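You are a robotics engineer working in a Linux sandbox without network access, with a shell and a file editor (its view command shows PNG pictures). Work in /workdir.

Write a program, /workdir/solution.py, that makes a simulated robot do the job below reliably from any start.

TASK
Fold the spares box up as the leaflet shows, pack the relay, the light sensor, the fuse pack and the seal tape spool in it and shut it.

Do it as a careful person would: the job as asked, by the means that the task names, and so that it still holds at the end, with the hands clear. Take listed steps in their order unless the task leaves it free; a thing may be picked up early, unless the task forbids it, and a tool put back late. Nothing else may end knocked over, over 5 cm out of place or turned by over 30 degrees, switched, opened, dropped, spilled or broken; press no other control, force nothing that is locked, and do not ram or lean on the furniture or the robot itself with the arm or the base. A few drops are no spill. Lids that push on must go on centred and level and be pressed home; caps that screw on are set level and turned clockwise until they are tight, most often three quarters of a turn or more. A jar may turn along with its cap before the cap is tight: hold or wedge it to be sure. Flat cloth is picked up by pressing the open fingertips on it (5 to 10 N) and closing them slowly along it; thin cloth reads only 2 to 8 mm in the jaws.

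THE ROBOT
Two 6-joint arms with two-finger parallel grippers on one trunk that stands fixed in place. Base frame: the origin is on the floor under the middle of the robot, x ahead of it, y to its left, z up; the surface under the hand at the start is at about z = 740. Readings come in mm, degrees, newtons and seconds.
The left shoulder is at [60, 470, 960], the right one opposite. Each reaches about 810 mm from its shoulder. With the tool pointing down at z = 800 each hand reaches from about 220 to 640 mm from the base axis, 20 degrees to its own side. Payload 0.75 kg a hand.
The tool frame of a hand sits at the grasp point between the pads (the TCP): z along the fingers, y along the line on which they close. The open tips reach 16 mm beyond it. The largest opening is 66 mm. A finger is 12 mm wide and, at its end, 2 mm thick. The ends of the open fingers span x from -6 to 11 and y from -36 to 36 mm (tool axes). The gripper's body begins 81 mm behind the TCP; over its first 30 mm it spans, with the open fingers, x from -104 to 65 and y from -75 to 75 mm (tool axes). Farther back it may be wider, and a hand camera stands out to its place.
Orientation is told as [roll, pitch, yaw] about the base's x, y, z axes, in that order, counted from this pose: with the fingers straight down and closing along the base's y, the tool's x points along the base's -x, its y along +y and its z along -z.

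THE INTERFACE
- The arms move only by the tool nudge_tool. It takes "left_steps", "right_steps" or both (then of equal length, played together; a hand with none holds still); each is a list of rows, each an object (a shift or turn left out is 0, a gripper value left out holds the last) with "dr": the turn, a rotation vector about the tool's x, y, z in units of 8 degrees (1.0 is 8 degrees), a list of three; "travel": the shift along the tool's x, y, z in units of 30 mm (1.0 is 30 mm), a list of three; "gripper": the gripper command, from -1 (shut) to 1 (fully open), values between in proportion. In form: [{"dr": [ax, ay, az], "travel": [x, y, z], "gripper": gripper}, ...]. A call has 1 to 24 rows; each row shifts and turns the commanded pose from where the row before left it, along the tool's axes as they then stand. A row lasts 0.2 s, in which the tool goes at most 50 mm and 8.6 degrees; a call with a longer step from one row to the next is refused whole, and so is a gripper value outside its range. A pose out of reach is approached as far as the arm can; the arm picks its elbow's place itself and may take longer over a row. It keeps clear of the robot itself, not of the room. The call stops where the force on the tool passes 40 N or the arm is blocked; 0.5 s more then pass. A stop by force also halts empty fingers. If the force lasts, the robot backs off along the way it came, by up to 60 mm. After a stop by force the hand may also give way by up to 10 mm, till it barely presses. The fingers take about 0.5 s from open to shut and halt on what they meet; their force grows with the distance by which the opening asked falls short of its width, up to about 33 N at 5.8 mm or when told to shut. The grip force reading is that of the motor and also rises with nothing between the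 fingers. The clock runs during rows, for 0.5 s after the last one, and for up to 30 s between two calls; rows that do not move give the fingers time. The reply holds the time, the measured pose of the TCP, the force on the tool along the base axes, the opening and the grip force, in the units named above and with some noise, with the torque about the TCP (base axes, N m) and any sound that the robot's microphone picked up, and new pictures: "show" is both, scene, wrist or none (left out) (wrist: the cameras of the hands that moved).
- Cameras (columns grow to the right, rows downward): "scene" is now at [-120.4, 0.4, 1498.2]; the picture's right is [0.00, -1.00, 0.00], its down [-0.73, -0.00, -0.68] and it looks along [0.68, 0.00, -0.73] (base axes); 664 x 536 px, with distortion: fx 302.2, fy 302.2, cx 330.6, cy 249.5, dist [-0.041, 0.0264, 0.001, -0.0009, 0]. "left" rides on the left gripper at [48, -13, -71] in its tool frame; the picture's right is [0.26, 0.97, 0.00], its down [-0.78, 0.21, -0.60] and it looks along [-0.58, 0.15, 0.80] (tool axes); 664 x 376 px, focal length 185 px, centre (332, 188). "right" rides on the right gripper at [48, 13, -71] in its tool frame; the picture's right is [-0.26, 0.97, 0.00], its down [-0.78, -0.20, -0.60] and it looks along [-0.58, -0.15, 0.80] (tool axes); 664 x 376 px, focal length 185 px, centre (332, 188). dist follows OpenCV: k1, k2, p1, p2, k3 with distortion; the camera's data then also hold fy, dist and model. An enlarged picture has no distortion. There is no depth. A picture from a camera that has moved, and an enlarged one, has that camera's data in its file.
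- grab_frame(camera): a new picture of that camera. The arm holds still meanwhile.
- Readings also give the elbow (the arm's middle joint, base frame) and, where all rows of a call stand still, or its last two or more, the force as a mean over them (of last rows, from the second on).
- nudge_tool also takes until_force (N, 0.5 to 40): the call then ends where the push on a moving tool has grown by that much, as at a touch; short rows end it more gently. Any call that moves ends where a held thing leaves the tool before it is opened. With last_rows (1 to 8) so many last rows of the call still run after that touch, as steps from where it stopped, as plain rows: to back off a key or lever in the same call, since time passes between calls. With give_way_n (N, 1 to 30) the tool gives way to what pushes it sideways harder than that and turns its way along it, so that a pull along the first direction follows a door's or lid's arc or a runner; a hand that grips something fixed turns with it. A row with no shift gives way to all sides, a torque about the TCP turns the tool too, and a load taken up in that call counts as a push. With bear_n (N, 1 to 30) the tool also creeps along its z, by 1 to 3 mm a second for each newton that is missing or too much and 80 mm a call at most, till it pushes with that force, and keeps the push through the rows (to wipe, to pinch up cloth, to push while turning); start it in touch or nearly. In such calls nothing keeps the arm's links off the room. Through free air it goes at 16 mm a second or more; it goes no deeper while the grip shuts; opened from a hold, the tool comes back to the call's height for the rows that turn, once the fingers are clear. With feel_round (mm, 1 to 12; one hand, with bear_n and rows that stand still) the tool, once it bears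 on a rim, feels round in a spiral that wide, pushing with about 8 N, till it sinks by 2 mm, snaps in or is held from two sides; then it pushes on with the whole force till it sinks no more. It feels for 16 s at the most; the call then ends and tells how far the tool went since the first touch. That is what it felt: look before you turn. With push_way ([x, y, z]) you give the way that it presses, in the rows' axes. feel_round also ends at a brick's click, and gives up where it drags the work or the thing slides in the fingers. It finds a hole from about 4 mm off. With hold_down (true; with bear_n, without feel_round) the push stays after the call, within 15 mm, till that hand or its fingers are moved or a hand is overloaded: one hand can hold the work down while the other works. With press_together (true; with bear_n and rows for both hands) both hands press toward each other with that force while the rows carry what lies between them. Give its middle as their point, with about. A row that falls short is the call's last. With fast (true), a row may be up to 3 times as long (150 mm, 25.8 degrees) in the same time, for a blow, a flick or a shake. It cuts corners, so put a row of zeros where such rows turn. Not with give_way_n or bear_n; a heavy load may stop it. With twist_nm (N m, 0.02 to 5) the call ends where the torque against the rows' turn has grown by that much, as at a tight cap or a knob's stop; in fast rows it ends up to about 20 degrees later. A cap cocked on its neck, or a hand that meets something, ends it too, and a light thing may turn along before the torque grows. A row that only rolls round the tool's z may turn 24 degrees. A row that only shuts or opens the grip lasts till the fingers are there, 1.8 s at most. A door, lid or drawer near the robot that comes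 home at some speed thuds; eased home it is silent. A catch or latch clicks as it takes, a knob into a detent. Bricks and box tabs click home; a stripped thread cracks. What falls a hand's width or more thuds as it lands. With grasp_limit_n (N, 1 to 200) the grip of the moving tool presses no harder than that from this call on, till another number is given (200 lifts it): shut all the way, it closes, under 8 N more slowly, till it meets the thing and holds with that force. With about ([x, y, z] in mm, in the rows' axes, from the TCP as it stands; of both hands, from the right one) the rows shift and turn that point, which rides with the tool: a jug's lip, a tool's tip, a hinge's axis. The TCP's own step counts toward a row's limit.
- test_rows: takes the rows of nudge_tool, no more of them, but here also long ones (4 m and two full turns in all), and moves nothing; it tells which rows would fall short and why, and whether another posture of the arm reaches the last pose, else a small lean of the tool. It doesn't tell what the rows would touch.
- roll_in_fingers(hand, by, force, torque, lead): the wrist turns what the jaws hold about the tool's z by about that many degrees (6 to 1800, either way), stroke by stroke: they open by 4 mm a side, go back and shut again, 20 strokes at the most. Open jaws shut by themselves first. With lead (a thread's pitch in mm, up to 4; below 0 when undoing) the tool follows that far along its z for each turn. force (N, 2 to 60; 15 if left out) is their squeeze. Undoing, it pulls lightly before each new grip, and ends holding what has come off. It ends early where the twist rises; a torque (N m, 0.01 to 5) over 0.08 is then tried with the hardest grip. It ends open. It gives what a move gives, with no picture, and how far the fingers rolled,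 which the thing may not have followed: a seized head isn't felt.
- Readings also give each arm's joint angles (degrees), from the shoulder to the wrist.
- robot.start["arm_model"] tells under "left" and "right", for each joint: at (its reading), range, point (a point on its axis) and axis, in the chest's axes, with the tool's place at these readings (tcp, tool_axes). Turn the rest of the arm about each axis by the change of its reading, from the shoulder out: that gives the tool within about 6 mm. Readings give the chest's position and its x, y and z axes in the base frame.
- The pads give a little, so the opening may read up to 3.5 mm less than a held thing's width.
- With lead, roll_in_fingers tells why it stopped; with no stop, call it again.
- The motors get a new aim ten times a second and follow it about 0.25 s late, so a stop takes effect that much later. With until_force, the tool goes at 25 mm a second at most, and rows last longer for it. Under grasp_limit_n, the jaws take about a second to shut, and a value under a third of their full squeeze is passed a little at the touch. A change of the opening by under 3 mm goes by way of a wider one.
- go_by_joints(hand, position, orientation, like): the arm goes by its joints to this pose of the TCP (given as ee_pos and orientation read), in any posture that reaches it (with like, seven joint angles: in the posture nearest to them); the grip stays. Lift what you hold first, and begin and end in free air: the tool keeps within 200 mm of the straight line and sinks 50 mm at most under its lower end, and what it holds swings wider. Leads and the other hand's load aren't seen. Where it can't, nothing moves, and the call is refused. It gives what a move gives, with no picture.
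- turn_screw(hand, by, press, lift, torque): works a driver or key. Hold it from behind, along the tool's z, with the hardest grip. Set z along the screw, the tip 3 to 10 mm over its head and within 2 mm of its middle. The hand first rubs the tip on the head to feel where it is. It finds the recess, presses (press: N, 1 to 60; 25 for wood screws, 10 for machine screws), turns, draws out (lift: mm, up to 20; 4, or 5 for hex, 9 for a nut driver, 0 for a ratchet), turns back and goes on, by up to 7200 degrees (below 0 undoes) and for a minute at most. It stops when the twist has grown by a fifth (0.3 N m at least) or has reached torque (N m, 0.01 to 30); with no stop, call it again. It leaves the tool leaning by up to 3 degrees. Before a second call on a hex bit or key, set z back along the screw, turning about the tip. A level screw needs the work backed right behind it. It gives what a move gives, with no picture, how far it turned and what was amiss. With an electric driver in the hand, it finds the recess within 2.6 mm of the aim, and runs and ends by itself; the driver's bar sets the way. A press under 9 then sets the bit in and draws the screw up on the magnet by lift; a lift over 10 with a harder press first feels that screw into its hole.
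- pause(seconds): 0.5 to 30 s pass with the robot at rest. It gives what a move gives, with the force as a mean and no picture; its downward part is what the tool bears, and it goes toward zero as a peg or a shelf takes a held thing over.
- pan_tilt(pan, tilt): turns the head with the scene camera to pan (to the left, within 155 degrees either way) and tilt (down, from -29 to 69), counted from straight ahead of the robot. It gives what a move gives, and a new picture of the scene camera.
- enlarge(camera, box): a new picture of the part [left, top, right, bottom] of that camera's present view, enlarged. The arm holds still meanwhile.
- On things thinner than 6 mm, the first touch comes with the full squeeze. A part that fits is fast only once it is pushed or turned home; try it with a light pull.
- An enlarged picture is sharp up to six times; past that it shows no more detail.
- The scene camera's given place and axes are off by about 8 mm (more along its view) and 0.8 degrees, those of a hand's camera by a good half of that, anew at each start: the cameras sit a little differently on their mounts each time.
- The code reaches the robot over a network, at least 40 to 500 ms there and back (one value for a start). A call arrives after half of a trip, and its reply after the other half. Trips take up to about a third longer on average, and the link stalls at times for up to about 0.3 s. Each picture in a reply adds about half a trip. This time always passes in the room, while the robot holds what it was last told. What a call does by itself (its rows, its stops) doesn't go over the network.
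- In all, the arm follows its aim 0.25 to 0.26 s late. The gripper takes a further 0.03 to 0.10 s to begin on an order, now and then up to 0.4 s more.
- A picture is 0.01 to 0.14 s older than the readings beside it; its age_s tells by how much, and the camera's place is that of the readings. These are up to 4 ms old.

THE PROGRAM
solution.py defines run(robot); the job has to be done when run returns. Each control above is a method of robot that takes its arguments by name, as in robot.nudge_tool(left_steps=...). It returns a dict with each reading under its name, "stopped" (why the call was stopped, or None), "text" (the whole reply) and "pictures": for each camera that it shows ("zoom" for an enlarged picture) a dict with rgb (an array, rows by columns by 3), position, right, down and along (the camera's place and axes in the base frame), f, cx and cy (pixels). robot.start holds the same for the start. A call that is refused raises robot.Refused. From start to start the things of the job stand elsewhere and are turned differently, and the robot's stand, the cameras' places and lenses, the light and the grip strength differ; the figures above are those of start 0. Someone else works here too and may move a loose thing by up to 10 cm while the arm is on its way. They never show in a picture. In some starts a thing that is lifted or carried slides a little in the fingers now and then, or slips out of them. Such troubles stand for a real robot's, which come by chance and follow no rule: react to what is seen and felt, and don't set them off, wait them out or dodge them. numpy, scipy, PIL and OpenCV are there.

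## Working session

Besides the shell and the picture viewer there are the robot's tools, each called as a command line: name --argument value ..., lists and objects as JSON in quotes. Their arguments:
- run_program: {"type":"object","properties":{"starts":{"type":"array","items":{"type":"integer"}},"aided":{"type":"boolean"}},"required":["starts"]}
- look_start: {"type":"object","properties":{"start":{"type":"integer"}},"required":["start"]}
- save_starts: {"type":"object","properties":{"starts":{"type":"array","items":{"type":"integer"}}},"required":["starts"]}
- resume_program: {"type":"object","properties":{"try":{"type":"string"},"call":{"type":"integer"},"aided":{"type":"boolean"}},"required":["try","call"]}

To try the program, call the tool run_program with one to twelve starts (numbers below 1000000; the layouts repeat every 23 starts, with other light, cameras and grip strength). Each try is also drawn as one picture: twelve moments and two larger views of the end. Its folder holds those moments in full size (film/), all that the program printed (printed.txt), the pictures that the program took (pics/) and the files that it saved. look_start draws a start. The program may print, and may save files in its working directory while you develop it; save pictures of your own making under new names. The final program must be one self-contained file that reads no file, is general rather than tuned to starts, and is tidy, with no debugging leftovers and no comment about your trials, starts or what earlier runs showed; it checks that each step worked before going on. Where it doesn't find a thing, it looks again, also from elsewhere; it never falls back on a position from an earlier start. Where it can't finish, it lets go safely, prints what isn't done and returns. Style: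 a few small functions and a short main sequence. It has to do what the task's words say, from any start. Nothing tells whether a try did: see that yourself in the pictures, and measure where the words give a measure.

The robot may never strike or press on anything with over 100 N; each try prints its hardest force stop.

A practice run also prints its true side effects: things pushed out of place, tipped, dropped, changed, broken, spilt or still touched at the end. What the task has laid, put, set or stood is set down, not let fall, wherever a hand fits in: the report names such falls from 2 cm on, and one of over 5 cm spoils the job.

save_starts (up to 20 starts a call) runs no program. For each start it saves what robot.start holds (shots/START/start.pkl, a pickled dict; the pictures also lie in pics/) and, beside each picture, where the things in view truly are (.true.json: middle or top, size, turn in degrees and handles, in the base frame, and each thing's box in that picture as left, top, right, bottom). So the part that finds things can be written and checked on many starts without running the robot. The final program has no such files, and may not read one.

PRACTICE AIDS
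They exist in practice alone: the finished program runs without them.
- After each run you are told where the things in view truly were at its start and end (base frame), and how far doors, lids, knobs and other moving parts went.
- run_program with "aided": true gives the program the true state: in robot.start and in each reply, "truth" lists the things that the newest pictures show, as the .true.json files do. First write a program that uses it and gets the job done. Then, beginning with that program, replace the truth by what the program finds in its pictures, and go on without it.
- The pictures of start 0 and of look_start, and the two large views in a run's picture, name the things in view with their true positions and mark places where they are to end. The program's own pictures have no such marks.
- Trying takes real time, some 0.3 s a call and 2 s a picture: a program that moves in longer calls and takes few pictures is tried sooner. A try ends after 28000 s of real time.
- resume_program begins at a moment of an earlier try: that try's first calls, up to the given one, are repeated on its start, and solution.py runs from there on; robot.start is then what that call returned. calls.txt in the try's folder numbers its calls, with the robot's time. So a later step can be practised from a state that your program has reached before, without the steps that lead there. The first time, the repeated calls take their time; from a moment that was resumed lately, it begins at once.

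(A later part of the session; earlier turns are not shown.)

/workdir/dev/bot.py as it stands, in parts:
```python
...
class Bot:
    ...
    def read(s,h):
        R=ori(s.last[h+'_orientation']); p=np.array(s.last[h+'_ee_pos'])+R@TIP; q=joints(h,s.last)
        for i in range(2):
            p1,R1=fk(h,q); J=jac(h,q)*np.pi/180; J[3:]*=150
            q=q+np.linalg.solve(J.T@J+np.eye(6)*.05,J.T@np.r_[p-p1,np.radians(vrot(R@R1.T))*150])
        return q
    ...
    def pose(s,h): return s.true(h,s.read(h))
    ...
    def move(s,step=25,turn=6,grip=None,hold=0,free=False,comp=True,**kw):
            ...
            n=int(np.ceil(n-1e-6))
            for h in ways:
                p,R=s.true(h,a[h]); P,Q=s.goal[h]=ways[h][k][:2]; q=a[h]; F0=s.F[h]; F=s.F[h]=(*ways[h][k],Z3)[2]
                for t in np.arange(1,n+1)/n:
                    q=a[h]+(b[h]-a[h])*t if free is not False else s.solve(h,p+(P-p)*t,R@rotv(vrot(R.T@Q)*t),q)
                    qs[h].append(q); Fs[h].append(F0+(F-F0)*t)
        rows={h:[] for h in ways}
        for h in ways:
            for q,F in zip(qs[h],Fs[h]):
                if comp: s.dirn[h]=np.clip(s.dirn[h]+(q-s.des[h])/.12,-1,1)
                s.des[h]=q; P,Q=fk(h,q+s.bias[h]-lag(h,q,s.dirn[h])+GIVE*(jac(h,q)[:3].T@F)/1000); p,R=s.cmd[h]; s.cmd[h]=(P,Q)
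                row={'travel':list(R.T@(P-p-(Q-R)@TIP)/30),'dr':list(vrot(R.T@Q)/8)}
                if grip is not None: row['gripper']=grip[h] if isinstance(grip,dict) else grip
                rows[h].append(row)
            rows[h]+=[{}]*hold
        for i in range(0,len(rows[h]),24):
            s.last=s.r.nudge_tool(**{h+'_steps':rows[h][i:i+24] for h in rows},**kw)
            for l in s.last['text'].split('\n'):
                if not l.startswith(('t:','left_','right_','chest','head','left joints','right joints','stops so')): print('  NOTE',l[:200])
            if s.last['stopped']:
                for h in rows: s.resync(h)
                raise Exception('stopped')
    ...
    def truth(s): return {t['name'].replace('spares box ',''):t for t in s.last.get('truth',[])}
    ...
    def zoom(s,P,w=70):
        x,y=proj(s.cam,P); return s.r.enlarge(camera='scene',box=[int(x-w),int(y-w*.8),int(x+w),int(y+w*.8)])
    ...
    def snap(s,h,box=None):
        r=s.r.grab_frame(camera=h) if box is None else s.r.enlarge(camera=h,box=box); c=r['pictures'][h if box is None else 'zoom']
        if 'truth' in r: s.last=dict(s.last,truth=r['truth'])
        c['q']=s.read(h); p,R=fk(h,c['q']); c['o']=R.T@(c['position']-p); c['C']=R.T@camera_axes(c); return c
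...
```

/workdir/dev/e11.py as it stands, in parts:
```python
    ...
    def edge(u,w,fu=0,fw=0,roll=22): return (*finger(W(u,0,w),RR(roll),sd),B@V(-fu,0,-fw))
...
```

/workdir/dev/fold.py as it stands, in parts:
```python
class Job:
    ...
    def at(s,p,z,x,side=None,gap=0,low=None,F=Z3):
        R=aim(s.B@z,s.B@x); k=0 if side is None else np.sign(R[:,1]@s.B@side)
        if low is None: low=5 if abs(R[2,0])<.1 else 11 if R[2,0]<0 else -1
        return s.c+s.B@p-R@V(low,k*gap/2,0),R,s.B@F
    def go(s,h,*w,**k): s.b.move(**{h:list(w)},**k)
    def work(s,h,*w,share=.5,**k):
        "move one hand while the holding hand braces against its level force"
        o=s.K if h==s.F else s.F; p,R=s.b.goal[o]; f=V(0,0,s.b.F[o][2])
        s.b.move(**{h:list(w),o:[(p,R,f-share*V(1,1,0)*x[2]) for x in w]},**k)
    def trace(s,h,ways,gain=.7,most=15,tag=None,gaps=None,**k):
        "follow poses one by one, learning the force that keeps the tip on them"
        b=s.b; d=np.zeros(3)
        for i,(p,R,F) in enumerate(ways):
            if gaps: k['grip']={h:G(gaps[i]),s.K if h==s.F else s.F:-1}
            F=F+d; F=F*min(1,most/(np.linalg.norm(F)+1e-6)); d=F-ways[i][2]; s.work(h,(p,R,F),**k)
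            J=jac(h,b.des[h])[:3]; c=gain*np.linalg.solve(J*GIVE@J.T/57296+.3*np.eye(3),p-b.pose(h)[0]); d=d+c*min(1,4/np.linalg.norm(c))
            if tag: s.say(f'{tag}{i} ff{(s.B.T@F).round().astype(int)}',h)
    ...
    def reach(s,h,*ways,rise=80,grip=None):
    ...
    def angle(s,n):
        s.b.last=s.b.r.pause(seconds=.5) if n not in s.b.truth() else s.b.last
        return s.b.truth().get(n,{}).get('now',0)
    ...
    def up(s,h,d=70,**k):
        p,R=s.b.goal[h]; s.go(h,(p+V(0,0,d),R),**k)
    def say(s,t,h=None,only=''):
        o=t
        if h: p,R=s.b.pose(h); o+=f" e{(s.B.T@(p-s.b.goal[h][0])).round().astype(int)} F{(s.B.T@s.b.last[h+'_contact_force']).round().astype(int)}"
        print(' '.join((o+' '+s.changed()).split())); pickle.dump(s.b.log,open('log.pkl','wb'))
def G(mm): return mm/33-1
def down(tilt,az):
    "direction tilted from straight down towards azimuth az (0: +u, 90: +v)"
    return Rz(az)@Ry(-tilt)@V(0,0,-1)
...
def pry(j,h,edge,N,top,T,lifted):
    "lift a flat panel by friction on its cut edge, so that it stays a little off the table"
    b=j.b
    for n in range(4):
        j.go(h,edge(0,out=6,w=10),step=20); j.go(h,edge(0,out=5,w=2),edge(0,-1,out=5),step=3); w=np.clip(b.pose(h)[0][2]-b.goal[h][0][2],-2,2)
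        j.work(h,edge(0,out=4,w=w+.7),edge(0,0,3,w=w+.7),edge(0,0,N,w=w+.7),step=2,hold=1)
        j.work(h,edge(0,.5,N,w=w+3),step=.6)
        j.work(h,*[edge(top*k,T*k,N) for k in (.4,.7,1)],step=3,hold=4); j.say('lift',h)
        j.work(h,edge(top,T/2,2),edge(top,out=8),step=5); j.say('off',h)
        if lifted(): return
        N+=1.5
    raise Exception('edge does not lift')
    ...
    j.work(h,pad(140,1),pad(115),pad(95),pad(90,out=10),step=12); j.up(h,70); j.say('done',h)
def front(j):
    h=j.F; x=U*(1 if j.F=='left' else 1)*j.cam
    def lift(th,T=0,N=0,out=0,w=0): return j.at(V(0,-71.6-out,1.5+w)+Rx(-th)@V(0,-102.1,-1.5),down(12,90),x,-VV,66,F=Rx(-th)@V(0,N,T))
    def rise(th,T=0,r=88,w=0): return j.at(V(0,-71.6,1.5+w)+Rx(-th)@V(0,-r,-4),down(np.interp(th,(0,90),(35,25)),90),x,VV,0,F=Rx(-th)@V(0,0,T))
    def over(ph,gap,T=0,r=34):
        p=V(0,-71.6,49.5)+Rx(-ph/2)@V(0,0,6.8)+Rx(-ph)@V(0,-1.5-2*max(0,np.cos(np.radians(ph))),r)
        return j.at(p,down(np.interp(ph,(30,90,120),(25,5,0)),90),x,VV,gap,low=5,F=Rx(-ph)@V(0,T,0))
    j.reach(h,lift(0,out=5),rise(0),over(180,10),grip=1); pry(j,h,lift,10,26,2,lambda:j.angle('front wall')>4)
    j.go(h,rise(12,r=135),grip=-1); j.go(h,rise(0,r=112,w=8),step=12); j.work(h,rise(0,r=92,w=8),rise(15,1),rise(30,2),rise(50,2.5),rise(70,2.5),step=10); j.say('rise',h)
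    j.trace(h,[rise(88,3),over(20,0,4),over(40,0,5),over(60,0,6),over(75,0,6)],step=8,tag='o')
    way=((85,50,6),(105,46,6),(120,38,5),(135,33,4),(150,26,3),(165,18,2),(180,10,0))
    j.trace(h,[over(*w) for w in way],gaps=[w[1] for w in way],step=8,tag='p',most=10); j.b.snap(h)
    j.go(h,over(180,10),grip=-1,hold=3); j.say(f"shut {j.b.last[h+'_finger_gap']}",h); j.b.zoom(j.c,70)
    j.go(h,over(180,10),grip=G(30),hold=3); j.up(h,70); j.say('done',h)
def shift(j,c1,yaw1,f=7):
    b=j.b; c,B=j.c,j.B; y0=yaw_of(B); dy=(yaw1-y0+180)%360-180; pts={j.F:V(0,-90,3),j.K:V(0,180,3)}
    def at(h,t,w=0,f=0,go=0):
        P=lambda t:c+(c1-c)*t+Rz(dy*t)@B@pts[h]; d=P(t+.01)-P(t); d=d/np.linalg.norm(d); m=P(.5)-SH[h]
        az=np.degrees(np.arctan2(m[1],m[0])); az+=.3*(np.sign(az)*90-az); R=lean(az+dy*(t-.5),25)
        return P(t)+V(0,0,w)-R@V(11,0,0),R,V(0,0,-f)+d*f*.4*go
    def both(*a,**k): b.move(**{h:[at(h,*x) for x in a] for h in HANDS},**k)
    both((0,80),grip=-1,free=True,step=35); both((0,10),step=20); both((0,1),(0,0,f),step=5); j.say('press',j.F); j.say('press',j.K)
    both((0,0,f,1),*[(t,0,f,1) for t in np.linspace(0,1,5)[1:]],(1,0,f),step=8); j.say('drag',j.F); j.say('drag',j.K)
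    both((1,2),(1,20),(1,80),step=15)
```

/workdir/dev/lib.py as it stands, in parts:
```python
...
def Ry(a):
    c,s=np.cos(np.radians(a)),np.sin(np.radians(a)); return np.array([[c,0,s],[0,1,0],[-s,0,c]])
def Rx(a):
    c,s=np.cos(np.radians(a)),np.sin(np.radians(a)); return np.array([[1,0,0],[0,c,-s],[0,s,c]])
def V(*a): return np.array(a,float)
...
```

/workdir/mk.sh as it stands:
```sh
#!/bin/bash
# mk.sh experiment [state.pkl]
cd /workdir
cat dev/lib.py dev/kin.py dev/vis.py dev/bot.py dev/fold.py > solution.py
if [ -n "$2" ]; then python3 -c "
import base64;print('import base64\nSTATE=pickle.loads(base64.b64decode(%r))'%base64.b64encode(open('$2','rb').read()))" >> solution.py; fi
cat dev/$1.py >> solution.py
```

resume_program --try "034_start19" --call 167 --aided true

```text
start 19: the program crashed; ended at 347 s after 25 calls; force stops 1, the hardest at 46 N; side effects: kit box is still touched; kit box roll is still touched; picture: runs/036_start19/film.png
truly, at the start (base frame, mm): spares box middle [421.0, 35.0, 741.0], turned 173.0 degrees; relay middle [395.0, 363.0, 750.0], turned -28.0 degrees; spares box inside top [421.0, 33.0, 743.0], turned 173.0 degrees; light sensor middle [548.0, 375.0, 749.0], turned -155.0 degrees; fuse pack middle [286.0, -350.0, 749.0], turned 38.0 degrees; seal tape spool middle [447.0, -420.0, 748.0], turned -107.0 degrees; spares box right front ear middle [323.0, 144.0, 741.0], turned to -0.0 degrees (shut 90.0, open 0.0); spares box wall top middle [436.0, 157.0, 741.0], turned to -0.0 degrees (shut 90.0, open 0.0); spares box inner wall middle [439.0, 184.0, 741.0], turned to 0.0 degrees (shut 90.0, open 0.0); spares box front wall middle [433.0, 130.0, 741.0], turned to -0.0 degrees (shut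 90.0, open 0.0); spares box right side middle [311.0, 48.0, 741.0], turned to 0.0 degrees (shut 90.0, open 0.0); spares box left front ear middle [543.0, 118.0, 741.0], turned to -0.0 degrees (shut 90.0, open 0.0); spares box left side middle [531.0, 22.0, 741.0], turned to 0.0 degrees (shut 90.0, open 0.0); spares box right back ear middle [300.0, -47.0, 741.0], turned to 0.0 degrees (shut 90.0, open 0.0); spares box back wall middle [410.0, -60.0, 741.0], turned to -0.0 degrees (shut 90.0, open 0.0); spares box right lid wing middle [299.0, -141.0, 741.0], turned to 0.0 degrees (shut 90.0, open 0.0)
truly, at the end (base frame, mm): spares box middle [413.0, 31.0, 741.0], turned 177.0 degrees; relay middle [395.0, 363.0, 750.0], turned -28.0 degrees; spares box inside top [412.0, 29.0, 743.0], turned 177.0 degrees; light sensor middle [548.0, 375.0, 749.0], turned -155.0 degrees; fuse pack middle [286.0, -350.0, 749.0], turned 38.0 degrees; seal tape spool middle [447.0, -420.0, 748.0], turned -107.0 degrees; spares box inner wall middle [415.0, 82.0, 813.0], turned to 0.0 degrees (shut 90.0, open 0.0); spares box wall top middle [416.0, 99.0, 792.0], turned to 39.8 degrees (shut 90.0, open 0.0); spares box front wall middle [416.0, 102.0, 766.0], turned to 90.9 degrees (shut 90.0, open 0.0); spares box back wall middle [407.0, -65.0, 742.0], turned to 0.1 degrees (shut 90.0, open 0.0); spares box right back ear middle [350.0, -29.0, 765.0], turned to 100.7 degrees (shut 90.0, open 0.0); spares box left back ear middle [471.0, -36.0, 768.0], turned to 98.8 degrees (shut 90.0, open 0.0); spares box left front ear middle [476.0, 92.0, 768.0], turned to 97.0 degrees (shut 90.0, open 0.0); spares box right front ear middle [359.0, 97.0, 765.0], turned to 99.7 degrees (shut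 90.0, open 0.0); spares box right side middle [327.0, 36.0, 766.0], turned to 91.8 degrees (shut 90.0, open 0.0); spares box left side middle [501.0, 26.0, 766.0], turned to 84.4 degrees (shut 90.0, open 0.0)
truly, parts that move: spares box right front ear turns from 90 (shut) to 0 (open) degrees: -0 at the start, -0 to 100.7 on the way, 99.7 at the end; spares box wall top turns from 90 (shut) to 0 (open) degrees: -0 at the start, -0 to 62.4 on the way, 39.8 at the end; spares box inner wall turns from 90 (shut) to 0 (open) degrees: 0 at the start, -1.6 to 14.7 on the way, 0 at the end; spares box front wall turns from 90 (shut) to 0 (open) degrees: -0 at the start, -0.1 to 91 on the way, 90.9 at the end; spares box right side turns from 90 (shut) to 0 (open) degrees: 0 at the start, 0 to 92 on the way, 91.8 at the end; spares box left front ear turns from 90 (shut) to 0 (open) degrees: -0 at the start, -0 to 98.3 on the way, 97 at the end; spares box left side turns from 90 (shut) to 0 (open) degrees: 0 at the start, 0 to 84.4 on the way, 84.4 at the end; spares box right back ear turns from 90 (shut) to 0 (open) degrees: 0 at the start, 0 to 100.7 on the way, 100.7 at the end
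lift e[ 1 13 6] F[-3 -5 1] box [412, 30] 177 fw:6 iw:15 lbe:99 lfe:97 ls:83 rbe:101 rfe:97 rs:92 wt:32
off e[ 0 0 -1] F[-2 2 -1] iw:-2 wt:10
lift e[17 29 1] F[ 0 -2 -2] box [412, 31] 177 fw:27 iw:9 wt:27
off e[ 0 1 -1] F[-1 2 -2] fw:9 wt:12
rise e[0 3 2] F[ 0 -2 -1] fw:58 iw:7 wt:24
o0 ff[0 3 0] e[3 5 3] F[ 2 -3 0] fw:78
o1 ff[-1 3 -2] e[2 5 0] F[ 1 -3 2] fw:88
o2 ff[ 0 2 -4] e[ 2 1 -2] F[ 2 -4 3] fw:91 iw:11 wt:31
o3 ff[ 0 1 -5] e[ 1 0 -3] F[ 3 -3 4] iw:12 wt:49
o4 ff[ 0 -1 -4] e[ 1 -1 -3] F[ 2 -1 5] lfe:98 ls:84 wt:62
p0 ff[ 0 1 -6] e[-1 -4 1] F[-1 -1 2] fw:72 iw:2 lfe:97 wt:34
p1 ff[-1 0 -7] e[-1 2 11] F[ 6 -5 23] fw:82 wt:50
p2 ff[-2 0 -9] e[-1 6 18] F[10 -5 28] fw:91 iw:-2 rfe:101 wt:59
  NOTE stopped in row 2 (left hand): the force on the tool passed its limit at 46 N (the readings are from after the stop); the commanded pose is now the measured one
Traceback (most recent call last):
  File "solution.py", line 355, in run
    front(j)
    ~~~~~^^^
  File "solution.py", line 338, in front
    j.trace(h,[over(*w) for w in way],gaps=[w[1] for w in way],step=8,tag='p',most=10); j.b.snap(h)
    ~~~~~~~^^^^^^^^^^^^^^^^^^^^^^^^^^^^^^^^^^^^^^^^^^^^^^^^^^^^^^^^^^^^^^^^^^^^^^^^^^^
  File "solution.py", line 248, in trace
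    F=F+d; F=F*min(1,most/(np.linalg.norm(F)+1e-6)); d=F-ways[i][2]; s.work(h,(p,R,F),**k)
                                                                     ~~~~~~^^^^^^^^^^^^^^^
  File "solution.py", line 242, in work
    s.b.move(**{h:list(w),o:[(p,R,f-share*V(1,1,0)*x[2]) for x in w]},**k)
    ~~~~~~~~^^^^^^^^^^^^^^^^^^^^^^^^^^^^^^^^^^^^^^^^^^^^^^^^^^^^^^^^^^^^^^
  File "solution.py", line 153, in move
    raise Exception('stopped')
Exception: stopped
```

```bash
cd /workdir && python3 - <<'E'
s=open('dev/bot.py').read()
s=s.replace("""            for q,F in zip(qs[h],Fs[h]):
""","""            for i,(q,F) in enumerate(zip(qs[h],Fs[h])):
""").replace("""                if grip is not None: row['gripper']=grip[h] if isinstance(grip,dict) else grip
""","""                g=grip.get(h) if isinstance(grip,dict) else grip
                if g is not None: row['gripper']=g[0]+(g[1]-g[0])*(i+1)/len(qs[h]) if isinstance(g,tuple) else g
""")
open('dev/bot.py','w').write(s)
s=open('dev/fold.py').read()
s=s.replace("if gaps: k['grip']={h:G(gaps[i]),s.K if h==s.F else s.F:-1}","if gaps: k['grip']={h:(G(gaps[i]),G(gaps[i+1]))}")
a=s.index("def front(j)"); b=s.index("def shift(")
s=s[:a]+'''def front(j):
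    h=j.F; x=U*j.cam
    def lift(th,T=0,N=0,out=0,w=0): return j.at(V(0,-71.6-out,1.5+w)+Rx(-th)@V(0,-102.1,-1.5),down(12,90),x,-VV,66,F=Rx(-th)@V(0,N,T))
    def rise(th,T=0,r=84,w=0,gap=0): return j.at(V(0,-71.6,1.5+w)+Rx(-th)@V(0,-r,-4),down(np.interp(th,(0,90),(35,25)),90),x,VV,gap,F=Rx(-th)@V(0,0,T))
    def over(ph,gap,T=0,r=32):
        p=V(0,-71.6,49.5)+Rx(-min(ph*.8,90))@V(0,0,6.8)+Rx(-ph)@V(0,-1.5-2*max(0,np.cos(np.radians(ph))),r)
        return j.at(p,down(np.interp(ph,(30,90,120),(25,5,0)),90),x,VV,gap,low=5,F=Rx(-ph)@V(0,T,0))
    j.reach(h,lift(0,out=5),rise(0),over(180,10),grip=1); pry(j,h,lift,10,26,2,lambda:j.angle('front wall')+j.angle('wall top')/2>5)
    j.go(h,rise(12,r=135),grip=-1); j.go(h,rise(0,r=112,w=8),step=12); j.work(h,rise(0,r=92,w=8),rise(15,1),rise(30,2),rise(45,2),step=10)
    j.work(h,rise(65,2,gap=50),grip={h:(-1,G(50))},step=6); j.say('rise',h)
    j.trace(h,[rise(85,2,gap=50),over(25,50,3),over(50,50,4),over(70,50,5),over(90,50,6)],step=8,tag='o')
    way=((105,46,7),(120,38,7),(135,33,5),(150,26,3),(165,18,2),(180,10,0))
    j.trace(h,[over(*w) for w in way],gaps=[50]+[w[1] for w in way],step=8,tag='p',most=10); j.b.snap(h)
    j.go(h,over(180,10),grip=-1,hold=3); j.say(f"shut {j.b.last[h+'_finger_gap']}",h); j.b.zoom(j.c,70)
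    j.go(h,over(180,10),grip=G(30),hold=3); j.up(h,70); j.say('done',h)
'''+s[b:]
open('dev/fold.py','w').write(s)
E
./mk.sh e16 h.pkl;  python3 mock.py "[(412,29,177)]"
```

```text
FAIL (412, 29, 177) Exception('edge does not lift') [('front', 'j.reach(h,lift(0,out=5),rise(0),over(180,10),grip=1); pry(j,h,lift,10,'), ('pry', "raise Exception('edge does not lift')")]
```

resume_program --try "034_start19" --call 167 --aided true

```text
start 19: the program crashed; ended at 360 s after 32 calls; force stops 0; side effects: kit box is still touched; kit box front is still touched; kit box inner is still touched; picture: runs/037_start19/film.png
truly, at the start (base frame, mm): spares box middle [421.0, 35.0, 741.0], turned 173.0 degrees; relay middle [395.0, 363.0, 750.0], turned -28.0 degrees; spares box inside top [421.0, 33.0, 743.0], turned 173.0 degrees; light sensor middle [548.0, 375.0, 749.0], turned -155.0 degrees; fuse pack middle [286.0, -350.0, 749.0], turned 38.0 degrees; seal tape spool middle [447.0, -420.0, 748.0], turned -107.0 degrees; spares box right front ear middle [323.0, 144.0, 741.0], turned to -0.0 degrees (shut 90.0, open 0.0); spares box wall top middle [436.0, 157.0, 741.0], turned to -0.0 degrees (shut 90.0, open 0.0); spares box inner wall middle [439.0, 184.0, 741.0], turned to 0.0 degrees (shut 90.0, open 0.0); spares box front wall middle [433.0, 130.0, 741.0], turned to -0.0 degrees (shut 90.0, open 0.0); spares box right side middle [311.0, 48.0, 741.0], turned to 0.0 degrees (shut 90.0, open 0.0); spares box left front ear middle [543.0, 118.0, 741.0], turned to -0.0 degrees (shut 90.0, open 0.0); spares box left side middle [531.0, 22.0, 741.0], turned to 0.0 degrees (shut 90.0, open 0.0); spares box right back ear middle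 [300.0, -47.0, 741.0], turned to 0.0 degrees (shut 90.0, open 0.0); spares box back wall middle [410.0, -60.0, 741.0], turned to -0.0 degrees (shut 90.0, open 0.0); spares box right lid wing middle [299.0, -141.0, 741.0], turned to 0.0 degrees (shut 90.0, open 0.0)
truly, at the end (base frame, mm): spares box middle [412.0, 33.0, 741.0], turned 177.0 degrees; relay middle [395.0, 363.0, 750.0], turned -28.0 degrees; spares box inside top [412.0, 31.0, 743.0], turned 177.0 degrees; light sensor middle [548.0, 375.0, 749.0], turned -155.0 degrees; fuse pack middle [286.0, -350.0, 749.0], turned 38.0 degrees; seal tape spool middle [447.0, -420.0, 748.0], turned -107.0 degrees; spares box wall top middle [416.0, 100.0, 789.0], turned to 96.7 degrees (shut 90.0, open 0.0); spares box inner wall middle [415.0, 83.0, 770.0], turned to 45.6 degrees (shut 90.0, open 0.0); spares box front wall middle [416.0, 104.0, 766.0], turned to 90.2 degrees (shut 90.0, open 0.0); spares box left front ear middle [473.0, 98.0, 766.0], turned to 89.8 degrees (shut 90.0, open 0.0); spares box back wall middle [407.0, -63.0, 742.0], turned to 0.3 degrees (shut 90.0, open 0.0); spares box right back ear middle [350.0, -27.0, 765.0], turned to 100.7 degrees (shut 90.0, open 0.0); spares box left back ear middle [468.0, -35.0, 765.0], turned to 98.7 degrees (shut 90.0, open 0.0); spares box right front ear middle [359.0, 103.0, 765.0], turned to 91.3 degrees (shut 90.0, open 0.0); spares box right side middle [326.0, 37.0, 766.0], turned to 91.6 degrees (shut 90.0, open 0.0); spares box left side middle [498.0, 28.0, 766.0], turned to 90.0 degrees (shut 90.0, open 0.0)
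truly, parts that move: spares box right front ear turns from 90 (shut) to 0 (open) degrees: -0 at the start, -0 to 104.7 on the way, 91.3 at the end; spares box wall top turns from 90 (shut) to 0 (open) degrees: -0 at the start, -0 to 96.8 on the way, 96.7 at the end; spares box inner wall turns from 90 (shut) to 0 (open) degrees: 0 at the start, -0.1 to 48.8 on the way, 45.6 at the end; spares box front wall turns from 90 (shut) to 0 (open) degrees: -0 at the start, -0.1 to 91.1 on the way, 90.2 at the end; spares box right side turns from 90 (shut) to 0 (open) degrees: 0 at the start, 0 to 92 on the way, 91.6 at the end; spares box left front ear turns from 90 (shut) to 0 (open) degrees: -0 at the start, -0 to 96.9 on the way, 89.8 at the end; spares box left side turns from 90 (shut) to 0 (open) degrees: 0 at the start, 0 to 90 on the way, 90 at the end; spares box right back ear turns from 90 (shut) to 0 (open) degrees: 0 at the start, 0 to 100.7 on the way, 100.7 at the end
lift e[16 30 4] F[ 0 0 -1] box [412, 32] 177 lbe:99 lfe:97 ls:83 rbe:101 rfe:97 rs:92
off e[ 0 1 -1] F[-2 1 -1]
lift e[20 34 3] F[ 1 -1 -1] iw:14
off e[0 1 0] F[-3 2 -1]
lift e[21 32 0] F[ 0 -2 -3] fw:28 iw:29 wt:11
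off e[1 0 0] F[-2 2 -1] box [412, 33] 177 fw:10 iw:16 wt:3
rise e[0 1 2] F[-1 -1 -3] fw:54 iw:26 wt:10
o0 ff[0 2 0] e[1 1 2] F[ 2 -3 0] fw:74
o1 ff[-1 3 -2] e[ 2 2 -1] F[ 2 -2 1] fw:90 iw:25 wt:9
o2 ff[-1 2 -4] e[ 2 0 -1] F[ 3 -3 4] fw:91 iw:38 rfe:105 wt:18
o3 ff[-1 2 -5] e[ 2 -1 -4] F[ 3 -3 5] iw:41 wt:38
o4 ff[-2 0 -6] e[ 1 -2 -2] F[ 4 -2 5] iw:44 wt:52
p0 ff[ 0 -2 -7] e[ 1 -6 -8] F[2 0 5] fw:88 iw:48 lfe:91 ls:87 rfe:97 wt:75
p1 ff[ 0 -3 -4] e[ 0 -6 -3] F[4 0 4] fw:87 iw:49 lfe:89 ls:88 rfe:93 wt:82
p2 ff[-1 -1 -1] e[-2 -4 -1] F[-1 1 4] iw:47 ls:89 rfe:91 wt:88
  NOTE stopped in row 1 (left hand): the held thing left the tool; the commanded pose is now the measured one
Traceback (most recent call last):
  File "solution.py", line 357, in run
    front(j)
    ~~~~~^^^
  File "solution.py", line 340, in front
    j.trace(h,[over(*w) for w in way],gaps=[50]+[w[1] for w in way],step=8,tag='p',most=10); j.b.snap(h)
    ~~~~~~~^^^^^^^^^^^^^^^^^^^^^^^^^^^^^^^^^^^^^^^^^^^^^^^^^^^^^^^^^^^^^^^^^^^^^^^^^^^^^^^^
  File "solution.py", line 249, in trace
    F=F+d; F=F*min(1,most/(np.linalg.norm(F)+1e-6)); d=F-ways[i][2]; s.work(h,(p,R,F),**k)
                                                                     ~~~~~~^^^^^^^^^^^^^^^
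  File "solution.py", line 243, in work
    s.b.move(**{h:list(w),o:[(p,R,f-share*V(1,1,0)*x[2]) for x in w]},**k)
    ~~~~~~~~^^^^^^^^^^^^^^^^^^^^^^^^^^^^^^^^^^^^^^^^^^^^^^^^^^^^^^^^^^^^^^
  File "solution.py", line 154, in move
    raise Exception('stopped')
Exception: stopped
```

```bash
cd /workdir && cat > dev/e17.py <<'E'
def run(robot):
    b=Bot(robot,STATE); j=Job(b); h=j.F; x=U
    def A():
        T=b.truth(); a=[T.get(n,{}).get('now',0) for n in ('front wall','wall top','inner wall')]; c=np.radians(np.cumsum(a))
        return a,round(float(np.sin(c)@[48,6.8,47.3]),1)
    for n,(t,w0,st,N) in enumerate(((12,.7,1,10),(12,-.5,1,10),(4,0,1,10),(25,0,1,10),(12,0,3,10))):
        def lift(w,N=0,T=0,out=0): return j.at(V(0,-173.7-out,w),down(t,90),x,-VV,66,F=V(0,N,T))
        if n==0: j.reach(h,lift(0,out=5),grip=1)
        j.go(h,lift(10,out=6),step=20); j.go(h,lift(2,out=5),lift(0,0,-1,out=5),step=3); w=b.pose(h)[0][2]-b.goal[h][0][2]
        o=f'{t} {w0} land {w:.1f}:'
        def rec():
            p,R=b.pose(h); e=j.B.T@(p-lift(w)[0]); return f" ({e[1]:.1f},{e[2]:.1f} F{(j.B.T@b.last[h+'_contact_force'])[1]:.0f} h{A()[1]})"
        j.work(h,lift(w+w0,out=4),lift(w+w0,3),lift(w+w0,N),step=2,hold=1); o+=rec()
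        for d in ((1.5,3,4.5,6) if st==1 else (6,)): j.work(h,lift(w+d,N,.5),step=st); o+=rec()
        print(o,A()[0]); j.work(h,lift(w+6,out=8),step=5)
        j.go(h,lift(30,out=8),lift(30,out=-15),lift(3,0,-5,out=-15),lift(20,out=-15),step=15)
E
./mk.sh e17 h.pkl;  python3 mock.py "[(412,29,177)]"
```

```text
ok (412, 29, 177) 75
```

resume_program --try "034_start19" --call 167 --aided true

```text
start 19: the program ran to its end; ended at 363 s after 43 calls; force stops 0; side effects: kit box is still touched; picture: runs/038_start19/film.png
truly, at the start (base frame, mm): spares box middle [421.0, 35.0, 741.0], turned 173.0 degrees; relay middle [395.0, 363.0, 750.0], turned -28.0 degrees; spares box inside top [421.0, 33.0, 743.0], turned 173.0 degrees; light sensor middle [548.0, 375.0, 749.0], turned -155.0 degrees; fuse pack middle [286.0, -350.0, 749.0], turned 38.0 degrees; seal tape spool middle [447.0, -420.0, 748.0], turned -107.0 degrees; spares box right front ear middle [323.0, 144.0, 741.0], turned to -0.0 degrees (shut 90.0, open 0.0); spares box wall top middle [436.0, 157.0, 741.0], turned to -0.0 degrees (shut 90.0, open 0.0); spares box inner wall middle [439.0, 184.0, 741.0], turned to 0.0 degrees (shut 90.0, open 0.0); spares box front wall middle [433.0, 130.0, 741.0], turned to -0.0 degrees (shut 90.0, open 0.0); spares box right side middle [311.0, 48.0, 741.0], turned to 0.0 degrees (shut 90.0, open 0.0); spares box left front ear middle [543.0, 118.0, 741.0], turned to -0.0 degrees (shut 90.0, open 0.0); spares box left side middle [531.0, 22.0, 741.0], turned to 0.0 degrees (shut 90.0, open 0.0); spares box right back ear middle [300.0, -47.0, 741.0], turned to 0.0 degrees (shut 90.0, open 0.0); spares box back wall middle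 [410.0, -60.0, 741.0], turned to -0.0 degrees (shut 90.0, open 0.0); spares box right lid wing middle [299.0, -141.0, 741.0], turned to 0.0 degrees (shut 90.0, open 0.0)
truly, at the end (base frame, mm): spares box middle [412.0, 31.0, 741.0], turned 177.0 degrees; relay middle [395.0, 363.0, 750.0], turned -28.0 degrees; spares box inside top [412.0, 29.0, 743.0], turned 177.0 degrees; light sensor middle [548.0, 375.0, 749.0], turned -155.0 degrees; fuse pack middle [286.0, -350.0, 749.0], turned 38.0 degrees; seal tape spool middle [447.0, -420.0, 748.0], turned -107.0 degrees; spares box wall top middle [419.0, 154.0, 742.0], turned to -0.1 degrees (shut 90.0, open 0.0); spares box inner wall middle [421.0, 181.0, 741.0], turned to 0.1 degrees (shut 90.0, open 0.0); spares box front wall middle [418.0, 126.0, 742.0], turned to -0.0 degrees (shut 90.0, open 0.0); spares box back wall middle [407.0, -65.0, 741.0], turned to 0.2 degrees (shut 90.0, open 0.0); spares box right back ear middle [350.0, -29.0, 764.0], turned to 100.7 degrees (shut 90.0, open 0.0); spares box left back ear middle [472.0, -37.0, 769.0], turned to 98.8 degrees (shut 90.0, open 0.0); spares box right front ear middle [359.0, 99.0, 765.0], turned to 96.7 degrees (shut 90.0, open 0.0); spares box left front ear middle [477.0, 92.0, 769.0], turned to 96.8 degrees (shut 90.0, open 0.0); spares box right side middle [327.0, 35.0, 766.0], turned to 91.9 degrees (shut 90.0, open 0.0); spares box left side middle [502.0, 26.0, 765.0], turned to 82.8 degrees (shut 90.0, open 0.0)
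truly, parts that move: spares box right front ear turns from 90 (shut) to 0 (open) degrees: -0 at the start, -0 to 96.7 on the way, 96.7 at the end; spares box wall top turns from 90 (shut) to 0 (open) degrees: -0 at the start, -0.1 to 1.5 on the way, -0.1 at the end; spares box inner wall turns from 90 (shut) to 0 (open) degrees: 0 at the start, 0 to 1.4 on the way, 0.1 at the end; spares box front wall turns from 90 (shut) to 0 (open) degrees: -0 at the start, -0 to 2.6 on the way, -0 at the end; spares box right side turns from 90 (shut) to 0 (open) degrees: 0 at the start, 0 to 92 on the way, 91.9 at the end; spares box left front ear turns from 90 (shut) to 0 (open) degrees: -0 at the start, -0 to 96.9 on the way, 96.8 at the end; spares box left side turns from 90 (shut) to 0 (open) degrees: 0 at the start, 0 to 82.8 on the way, 82.8 at the end; spares box right back ear turns from 90 (shut) to 0 (open) degrees: 0 at the start, 0 to 100.7 on the way, 100.7 at the end
12 0.7 land 1.1: (0.3,0.9 F-15 h0.0) (0.1,1.3 F-14 h0.7) (0.1,2.0 F-15 h1.6) (0.4,3.6 F-14 h2.9) (0.3,5.3 F-15 h4.9) [1.3, 1.5, 1.4]
12 -0.5 land 1.1: (-0.0,-0.0 F-16 h0.0) (0.1,0.3 F-14 h0.5) (0.3,1.9 F-15 h2.3) (0.1,3.8 F-15 h4.1) (0.2,5.5 F-14 h5.9) [2.6, 0.9, 0.5]
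4 0 land 0.9: (-0.3,0.4 F-16 h-0.0) (-0.3,0.3 F-13 h0.2) (-0.1,1.3 F-14 h1.2) (0.2,2.9 F-14 h2.8) (0.2,4.7 F-13 h4.7) [2.0, 0.8, 0.5]
25 0 land 1.7: (29.5,4.5 F-2 h-0.0) (31.1,6.6 F1 h-0.0) (32.5,10.8 F1 h-0.0) (32.9,13.1 F1 h-0.0) (33.0,15.3 F0 h-0.0) [-0.0, -0.1, 0.1]
12 0 land 1.2: (-0.6,0.3 F-16 h-0.0) (-0.3,5.1 F-16 h5.1) [2.2, 0.8, 0.5]
```

```bash
cd /workdir && python3 - <<'E'
s=open('dev/bot.py').read()
s=s.replace("""                if g is not None: row['gripper']=g[0]+(g[1]-g[0])*(i+1)/len(qs[h]) if isinstance(g,tuple) else g
""","""                if isinstance(g,tuple): m=max(1,int(abs(g[1]-g[0])*10)); g=g[0]+(g[1]-g[0])*np.ceil(m*(i+1)/len(qs[h])-.5)/m
                if g is not None: row['gripper']=g
""")
open('dev/bot.py','w').write(s)
s=open('dev/fold.py').read()
s=s.replace("j.work(h,edge(0,out=4,w=w+.7),edge(0,0,3,w=w+.7),edge(0,0,N,w=w+.7),step=2,hold=1)","j.work(h,edge(0,out=4,w=w-.2),edge(0,0,3,w=w-.2),edge(0,0,N,w=w-.2),step=2,hold=1)").replace("j.work(h,edge(0,.5,N,w=w+3),step=.6)\n        j.work(h,*[","j.work(h,edge(0,.5,N,w=w+2),step=1)\n        j.work(h,*[")
s=s.replace("V(0,-102.1,-1.5),down(12,90),x","V(0,-102.1,-1.5),Ry(15)@down(7,90),x")
a=s.index("    way=((105,46,7)"); b=s.index("    j.go(h,over(180,10),grip=G(30)")
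s=s[:a]+'''    way=((105,46,7),(120,39,7),(135,33,5))
    j.trace(h,[over(*w) for w in way],gaps=[50]+[w[1] for w in way],step=8,tag='p',most=10)
    j.work(h,over(180,10),grip={h:-1},step=7,hold=4); j.say(f"shut {j.b.last[h+'_finger_gap']}",h); j.b.zoom(j.c,70); j.b.snap(h)
'''+s[b:]
open('dev/fold.py','w').write(s)
E
sed -i 's/^for n in (.snap.,.zoom.,.save.).*/&\nJob.angle=lambda s,n:90/' mock.py
./mk.sh e16 h.pkl;  python3 mock.py "[(412,29,177)]"
```

```text
ok (412, 29, 177) 44
```

resume_program --try "034_start19" --call 167 --aided true

```text
start 19: the program crashed; ended at 354 s after 25 calls; force stops 0; side effects: kit box is still touched; picture: runs/039_start19/film.png
truly, at the start (base frame, mm): spares box middle [421.0, 35.0, 741.0], turned 173.0 degrees; relay middle [395.0, 363.0, 750.0], turned -28.0 degrees; spares box inside top [421.0, 33.0, 743.0], turned 173.0 degrees; light sensor middle [548.0, 375.0, 749.0], turned -155.0 degrees; fuse pack middle [286.0, -350.0, 749.0], turned 38.0 degrees; seal tape spool middle [447.0, -420.0, 748.0], turned -107.0 degrees; spares box right front ear middle [323.0, 144.0, 741.0], turned to -0.0 degrees (shut 90.0, open 0.0); spares box wall top middle [436.0, 157.0, 741.0], turned to -0.0 degrees (shut 90.0, open 0.0); spares box inner wall middle [439.0, 184.0, 741.0], turned to 0.0 degrees (shut 90.0, open 0.0); spares box front wall middle [433.0, 130.0, 741.0], turned to -0.0 degrees (shut 90.0, open 0.0); spares box right side middle [311.0, 48.0, 741.0], turned to 0.0 degrees (shut 90.0, open 0.0); spares box left front ear middle [543.0, 118.0, 741.0], turned to -0.0 degrees (shut 90.0, open 0.0); spares box left side middle [531.0, 22.0, 741.0], turned to 0.0 degrees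 (shut 90.0, open 0.0); spares box right back ear middle [300.0, -47.0, 741.0], turned to 0.0 degrees (shut 90.0, open 0.0); spares box back wall middle [410.0, -60.0, 741.0], turned to -0.0 degrees (shut 90.0, open 0.0); spares box right lid wing middle [299.0, -141.0, 741.0], turned to 0.0 degrees (shut 90.0, open 0.0)
truly, at the end (base frame, mm): spares box middle [413.0, 33.0, 741.0], turned 177.0 degrees; relay middle [395.0, 363.0, 750.0], turned -28.0 degrees; spares box inside top [413.0, 31.0, 743.0], turned 177.0 degrees; light sensor middle [548.0, 375.0, 749.0], turned -155.0 degrees; fuse pack middle [286.0, -350.0, 749.0], turned 38.0 degrees; seal tape spool middle [447.0, -420.0, 748.0], turned -107.0 degrees; spares box back wall middle [407.0, -63.0, 742.0], turned to 0.3 degrees (shut 90.0, open 0.0); spares box right back ear middle [350.0, -27.0, 764.0], turned to 100.7 degrees (shut 90.0, open 0.0); spares box inner wall middle [421.0, 182.0, 743.0], turned to 3.6 degrees (shut 90.0, open 0.0); spares box wall top middle [420.0, 156.0, 742.0], turned to 0.2 degrees (shut 90.0, open 0.0); spares box left back ear middle [472.0, -35.0, 769.0], turned to 98.7 degrees (shut 90.0, open 0.0); spares box front wall middle [418.0, 128.0, 742.0], turned to 0.2 degrees (shut 90.0, open 0.0); spares box right side middle [327.0, 38.0, 766.0], turned to 91.9 degrees (shut 90.0, open 0.0); spares box left side middle [502.0, 28.0, 765.0], turned to 82.8 degrees (shut 90.0, open 0.0); spares box left front ear middle [477.0, 94.0, 769.0], turned to 96.8 degrees (shut 90.0, open 0.0); spares box right front ear middle [360.0, 101.0, 765.0], turned to 96.6 degrees (shut 90.0, open 0.0)
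truly, parts that move: spares box right front ear turns from 90 (shut) to 0 (open) degrees: -0 at the start, -0 to 96.7 on the way, 96.6 at the end; spares box wall top turns from 90 (shut) to 0 (open) degrees: -0 at the start, -0.8 to 1.7 on the way, 0.2 at the end; spares box inner wall turns from 90 (shut) to 0 (open) degrees: 0 at the start, -0.7 to 3.6 on the way, 3.6 at the end; spares box front wall turns from 90 (shut) to 0 (open) degrees: -0 at the start, -0 to 1.7 on the way, 0.2 at the end; spares box right side turns from 90 (shut) to 0 (open) degrees: 0 at the start, 0 to 92 on the way, 91.9 at the end; spares box left front ear turns from 90 (shut) to 0 (open) degrees: -0 at the start, -0 to 96.9 on the way, 96.8 at the end; spares box left side turns from 90 (shut) to 0 (open) degrees: 0 at the start, 0 to 82.8 on the way, 82.8 at the end; spares box right back ear turns from 90 (shut) to 0 (open) degrees: 0 at the start, 0 to 100.7 on the way, 100.7 at the end
lift e[15 30 4] F[-1 0 -2] box [412, 31] 177 lbe:99 lfe:97 ls:83 rbe:101 rfe:97 rs:92
off e[0 0 0] F[-2 2 -2]
lift e[18 33 4] F[ 0 0 -2] box [413, 32] 177 fw:1
off e[0 1 1] F[-1 1 -2]
lift e[21 39 4] F[ 0 0 -1]
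off e[0 0 0] F[-2 1 -1]
lift e[25 41 3] F[ 0 0 -1] box [413, 33] 177 iw:4
off e[0 0 1] F[-2 1 -2]
Traceback (most recent call last):
  File "solution.py", line 358, in run
    front(j)
    ~~~~~^^^
  File "solution.py", line 336, in front
    j.reach(h,lift(0,out=5),rise(0),over(180,10),grip=1); pry(j,h,lift,10,26,2,lambda:j.angle('front wall')+j.angle('wall top')/2>5)
                                                          ~~~^^^^^^^^^^^^^^^^^^^^^^^^^^^^^^^^^^^^^^^^^^^^^^^^^^^^^^^^^^^^^^^^^^^^^^^
  File "solution.py", line 306, in pry
    raise Exception('edge does not lift')
Exception: edge does not lift
```

```bash
cd /workdir && cat > dev/e17.py <<'E'
def run(robot):
    b=Bot(robot,STATE); j=Job(b); h=j.F; x=U
    def A():
        T=b.truth(); return '/'.join(f"{T.get(n,{}).get('now',0):.0f}" for n in ('front wall','wall top','inner wall'))
    for n,(t,l,N,T) in enumerate(((7,15,10,2),(7,0,10,2),(12,0,10,0))):
        def lift(th,T=0,N=0,out=0,w=0): return j.at(V(0,-71.6-out,1.5+w)+Rx(-th)@V(0,-102.1,-1.5),Ry(l)@down(t,90),x,-VV,66,F=Rx(-th)@V(0,N,T))
        if n==0: j.reach(h,lift(0,out=5),grip=1)
        j.go(h,lift(0,w=10,out=6),step=20); j.go(h,lift(0,w=2,out=5),lift(0,-1,out=5),step=3); w=b.pose(h)[0][2]-b.goal[h][0][2]-.2
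        o=f'{t} {l} land {w:.1f}:'
        def rec():
            p,R=b.pose(h); e=j.B.T@(p-b.goal[h][0]); F=j.B.T@b.last[h+'_contact_force']; return f" ({e[0]:.0f},{e[1]:.0f},{e[2]:.0f} F{F[1]:.0f},{F[2]:.0f} {A()})"
        j.work(h,lift(0,out=4,w=w),lift(0,0,3,w=w),lift(0,0,N,w=w),step=2,hold=1); o+=rec()
        for th in (3,6,9,12,16,20,25): j.work(h,lift(th,T*th/26,N),step=3); o+=rec()
        j.work(h,lift(25,out=8),step=5); print(o,A())
        j.go(h,lift(0,w=60,out=8),lift(0,w=60,out=-15),lift(0,-5,w=3,out=-15),lift(0,w=20,out=-15),step=15)
E
./mk.sh e17 h.pkl
```

```text
(no output)
```

resume_program --try "034_start19" --call 167 --aided true

```text
start 19: the program ran to its end; ended at 355 s after 37 calls; force stops 0; side effects: kit box is still touched; picture: runs/040_start19/film.png
truly, at the start (base frame, mm): spares box middle [421.0, 35.0, 741.0], turned 173.0 degrees; relay middle [395.0, 363.0, 750.0], turned -28.0 degrees; spares box inside top [421.0, 33.0, 743.0], turned 173.0 degrees; light sensor middle [548.0, 375.0, 749.0], turned -155.0 degrees; fuse pack middle [286.0, -350.0, 749.0], turned 38.0 degrees; seal tape spool middle [447.0, -420.0, 748.0], turned -107.0 degrees; spares box right front ear middle [323.0, 144.0, 741.0], turned to -0.0 degrees (shut 90.0, open 0.0); spares box wall top middle [436.0, 157.0, 741.0], turned to -0.0 degrees (shut 90.0, open 0.0); spares box inner wall middle [439.0, 184.0, 741.0], turned to 0.0 degrees (shut 90.0, open 0.0); spares box front wall middle [433.0, 130.0, 741.0], turned to -0.0 degrees (shut 90.0, open 0.0); spares box right side middle [311.0, 48.0, 741.0], turned to 0.0 degrees (shut 90.0, open 0.0); spares box left front ear middle [543.0, 118.0, 741.0],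 turned to -0.0 degrees (shut 90.0, open 0.0); spares box left side middle [531.0, 22.0, 741.0], turned to 0.0 degrees (shut 90.0, open 0.0); spares box right back ear middle [300.0, -47.0, 741.0], turned to 0.0 degrees (shut 90.0, open 0.0); spares box back wall middle [410.0, -60.0, 741.0], turned to -0.0 degrees (shut 90.0, open 0.0); spares box right lid wing middle [299.0, -141.0, 741.0], turned to 0.0 degrees (shut 90.0, open 0.0)
truly, at the end (base frame, mm): spares box middle [413.0, 31.0, 741.0], turned 177.0 degrees; relay middle [395.0, 363.0, 750.0], turned -28.0 degrees; spares box inside top [412.0, 30.0, 743.0], turned 177.0 degrees; light sensor middle [548.0, 375.0, 749.0], turned -155.0 degrees; fuse pack middle [286.0, -350.0, 749.0], turned 38.0 degrees; seal tape spool middle [447.0, -420.0, 748.0], turned -107.0 degrees; spares box wall top middle [420.0, 154.0, 742.0], turned to -0.1 degrees (shut 90.0, open 0.0); spares box inner wall middle [421.0, 181.0, 742.0], turned to 0.1 degrees (shut 90.0, open 0.0); spares box front wall middle [418.0, 127.0, 742.0], turned to -0.0 degrees (shut 90.0, open 0.0); spares box back wall middle [407.0, -64.0, 741.0], turned to 0.2 degrees (shut 90.0, open 0.0); spares box right back ear middle [350.0, -28.0, 764.0], turned to 100.7 degrees (shut 90.0, open 0.0); spares box left back ear middle [472.0, -36.0, 769.0], turned to 98.8 degrees (shut 90.0, open 0.0); spares box right front ear middle [360.0, 99.0, 765.0], turned to 96.7 degrees (shut 90.0, open 0.0); spares box left front ear middle [477.0, 93.0, 769.0], turned to 96.8 degrees (shut 90.0, open 0.0); spares box right side middle [327.0, 36.0, 766.0], turned to 91.9 degrees (shut 90.0, open 0.0); spares box left side middle [502.0, 26.0, 765.0],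 turned to 82.8 degrees (shut 90.0, open 0.0)
truly, parts that move: spares box right front ear turns from 90 (shut) to 0 (open) degrees: -0 at the start, -0 to 96.7 on the way, 96.7 at the end; spares box wall top turns from 90 (shut) to 0 (open) degrees: -0 at the start, -0.7 to 10.8 on the way, -0.1 at the end; spares box inner wall turns from 90 (shut) to 0 (open) degrees: 0 at the start, -0.5 to 10.3 on the way, 0.1 at the end; spares box front wall turns from 90 (shut) to 0 (open) degrees: -0 at the start, -0 to 5.1 on the way, -0 at the end; spares box right side turns from 90 (shut) to 0 (open) degrees: 0 at the start, 0 to 92 on the way, 91.9 at the end; spares box left front ear turns from 90 (shut) to 0 (open) degrees: -0 at the start, -0 to 96.9 on the way, 96.8 at the end; spares box left side turns from 90 (shut) to 0 (open) degrees: 0 at the start, 0 to 82.8 on the way, 82.8 at the end; spares box right back ear turns from 90 (shut) to 0 (open) degrees: 0 at the start, 0 to 100.7 on the way, 100.7 at the end
7 15 land 0.0: (0,0,1 F-16,1 0/0/-0) (0,0,-1 F-12,-1 2/1/0) (0,0,-1 F-11,-0 2/3/3) (0,1,-1 F-12,-1 3/6/6) (0,2,1 F-11,0 4/9/8) (15,31,6 F2,-2 1/-1/-0) (17,32,4 F0,-2 1/-1/-0) (16,31,3 F-0,-2 1/-1/-0) 1/-1/-0
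7 0 land 0.7: (0,-1,0 F-15,2 -0/-0/0) (1,-1,-2 F-14,-2 2/-0/0) (1,-1,-2 F-13,-1 3/2/2) (1,-1,-1 F-12,-0 3/6/5) (1,0,-0 F-12,0 3/9/9) (2,8,2 F-2,-1 1/-0/-0) (18,32,3 F-0,-1 1/-0/-0) (16,30,3 F-0,-2 1/-0/-0) 1/-0/-0
12 0 land 0.8: (-0,-1,0 F-15,2 -0/-0/0) (-0,-1,-2 F-14,-3 1/-0/0) (-0,-1,-3 F-16,-0 3/2/1) (-1,-1,0 F-11,0 3/6/5) (-1,-0,0 F-12,-0 4/8/8) (-1,0,-1 F-10,1 5/11/10) (18,29,2 F1,-2 0/-0/-0) (17,27,0 F-0,-0 0/-0/-0) 0/-0/-0
```

```bash
cd /workdir && cat > dev/e17.py <<'E'
def run(robot):
    b=Bot(robot,STATE); j=Job(b); h=j.F; x=U
    def A():
        T=b.truth(); return '/'.join(f"{T.get(n,{}).get('now',0):.0f}" for n in ('front wall','wall top','inner wall'))
    for n,(t,l0,l1,N,P) in enumerate(((10,15,15,8,14),(10,0,25,8,0),(10,-10,25,8,10))):
        def lift(th,T=0,N=0,out=0,w=0,l=l0): return j.at(V(0,-71.6-out,1.5+w)+Rx(-th)@V(0,-102.1,-1.5),Ry(l)@down(t,90),x,-VV,66,low=None if l0==l1 or th==0 else 5,F=Rx(-th)@V(0,N,T))
        if n==0: j.reach(h,lift(0,out=5),grip=1)
        j.go(h,lift(0,w=10,out=6),step=20); j.go(h,lift(0,w=2,out=5),lift(0,-1,out=5),step=3); w=b.pose(h)[0][2]-b.goal[h][0][2]-.2
        o=f'{n} land {w:.1f}:'
        def rec():
            p,R=b.pose(h); e=j.B.T@(p-b.goal[h][0]); F=j.B.T@b.last[h+'_contact_force']; return f" ({e[0]:.0f},{e[1]:.0f},{e[2]:.1f} F{F[1]:.0f},{F[2]:.0f} {A()})"
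        j.work(h,lift(0,out=4,w=w),lift(0,0,3,w=w),lift(0,0,N,w=w),step=2,hold=1); o+=rec()
        if P: j.work(h,lift(0,-P,N,w=w),hold=1); o+=rec()
        j.work(h,lift(5,.5,N),step=3); o+=rec()
        j.work(h,lift(6,.5,N,l=l1),step=3,turn=3); o+=rec()
        for th in (12,16,22,30): j.work(h,lift(th,2*th/30,N*(1-th/60),l=l1),step=3); o+=rec()
        j.work(h,lift(25,out=12,l=l1),step=5); print(o,A())
        j.go(h,lift(0,w=70,out=8),lift(0,w=70,out=-15),lift(0,-8,w=3,out=-15),lift(0,w=50,out=-15),lift(0,w=50,out=8),step=15)
E
./mk.sh e17 h.pkl; python3 mock.py "[(412,29,177)]"
```

```text
ok (412, 29, 177) 77
```

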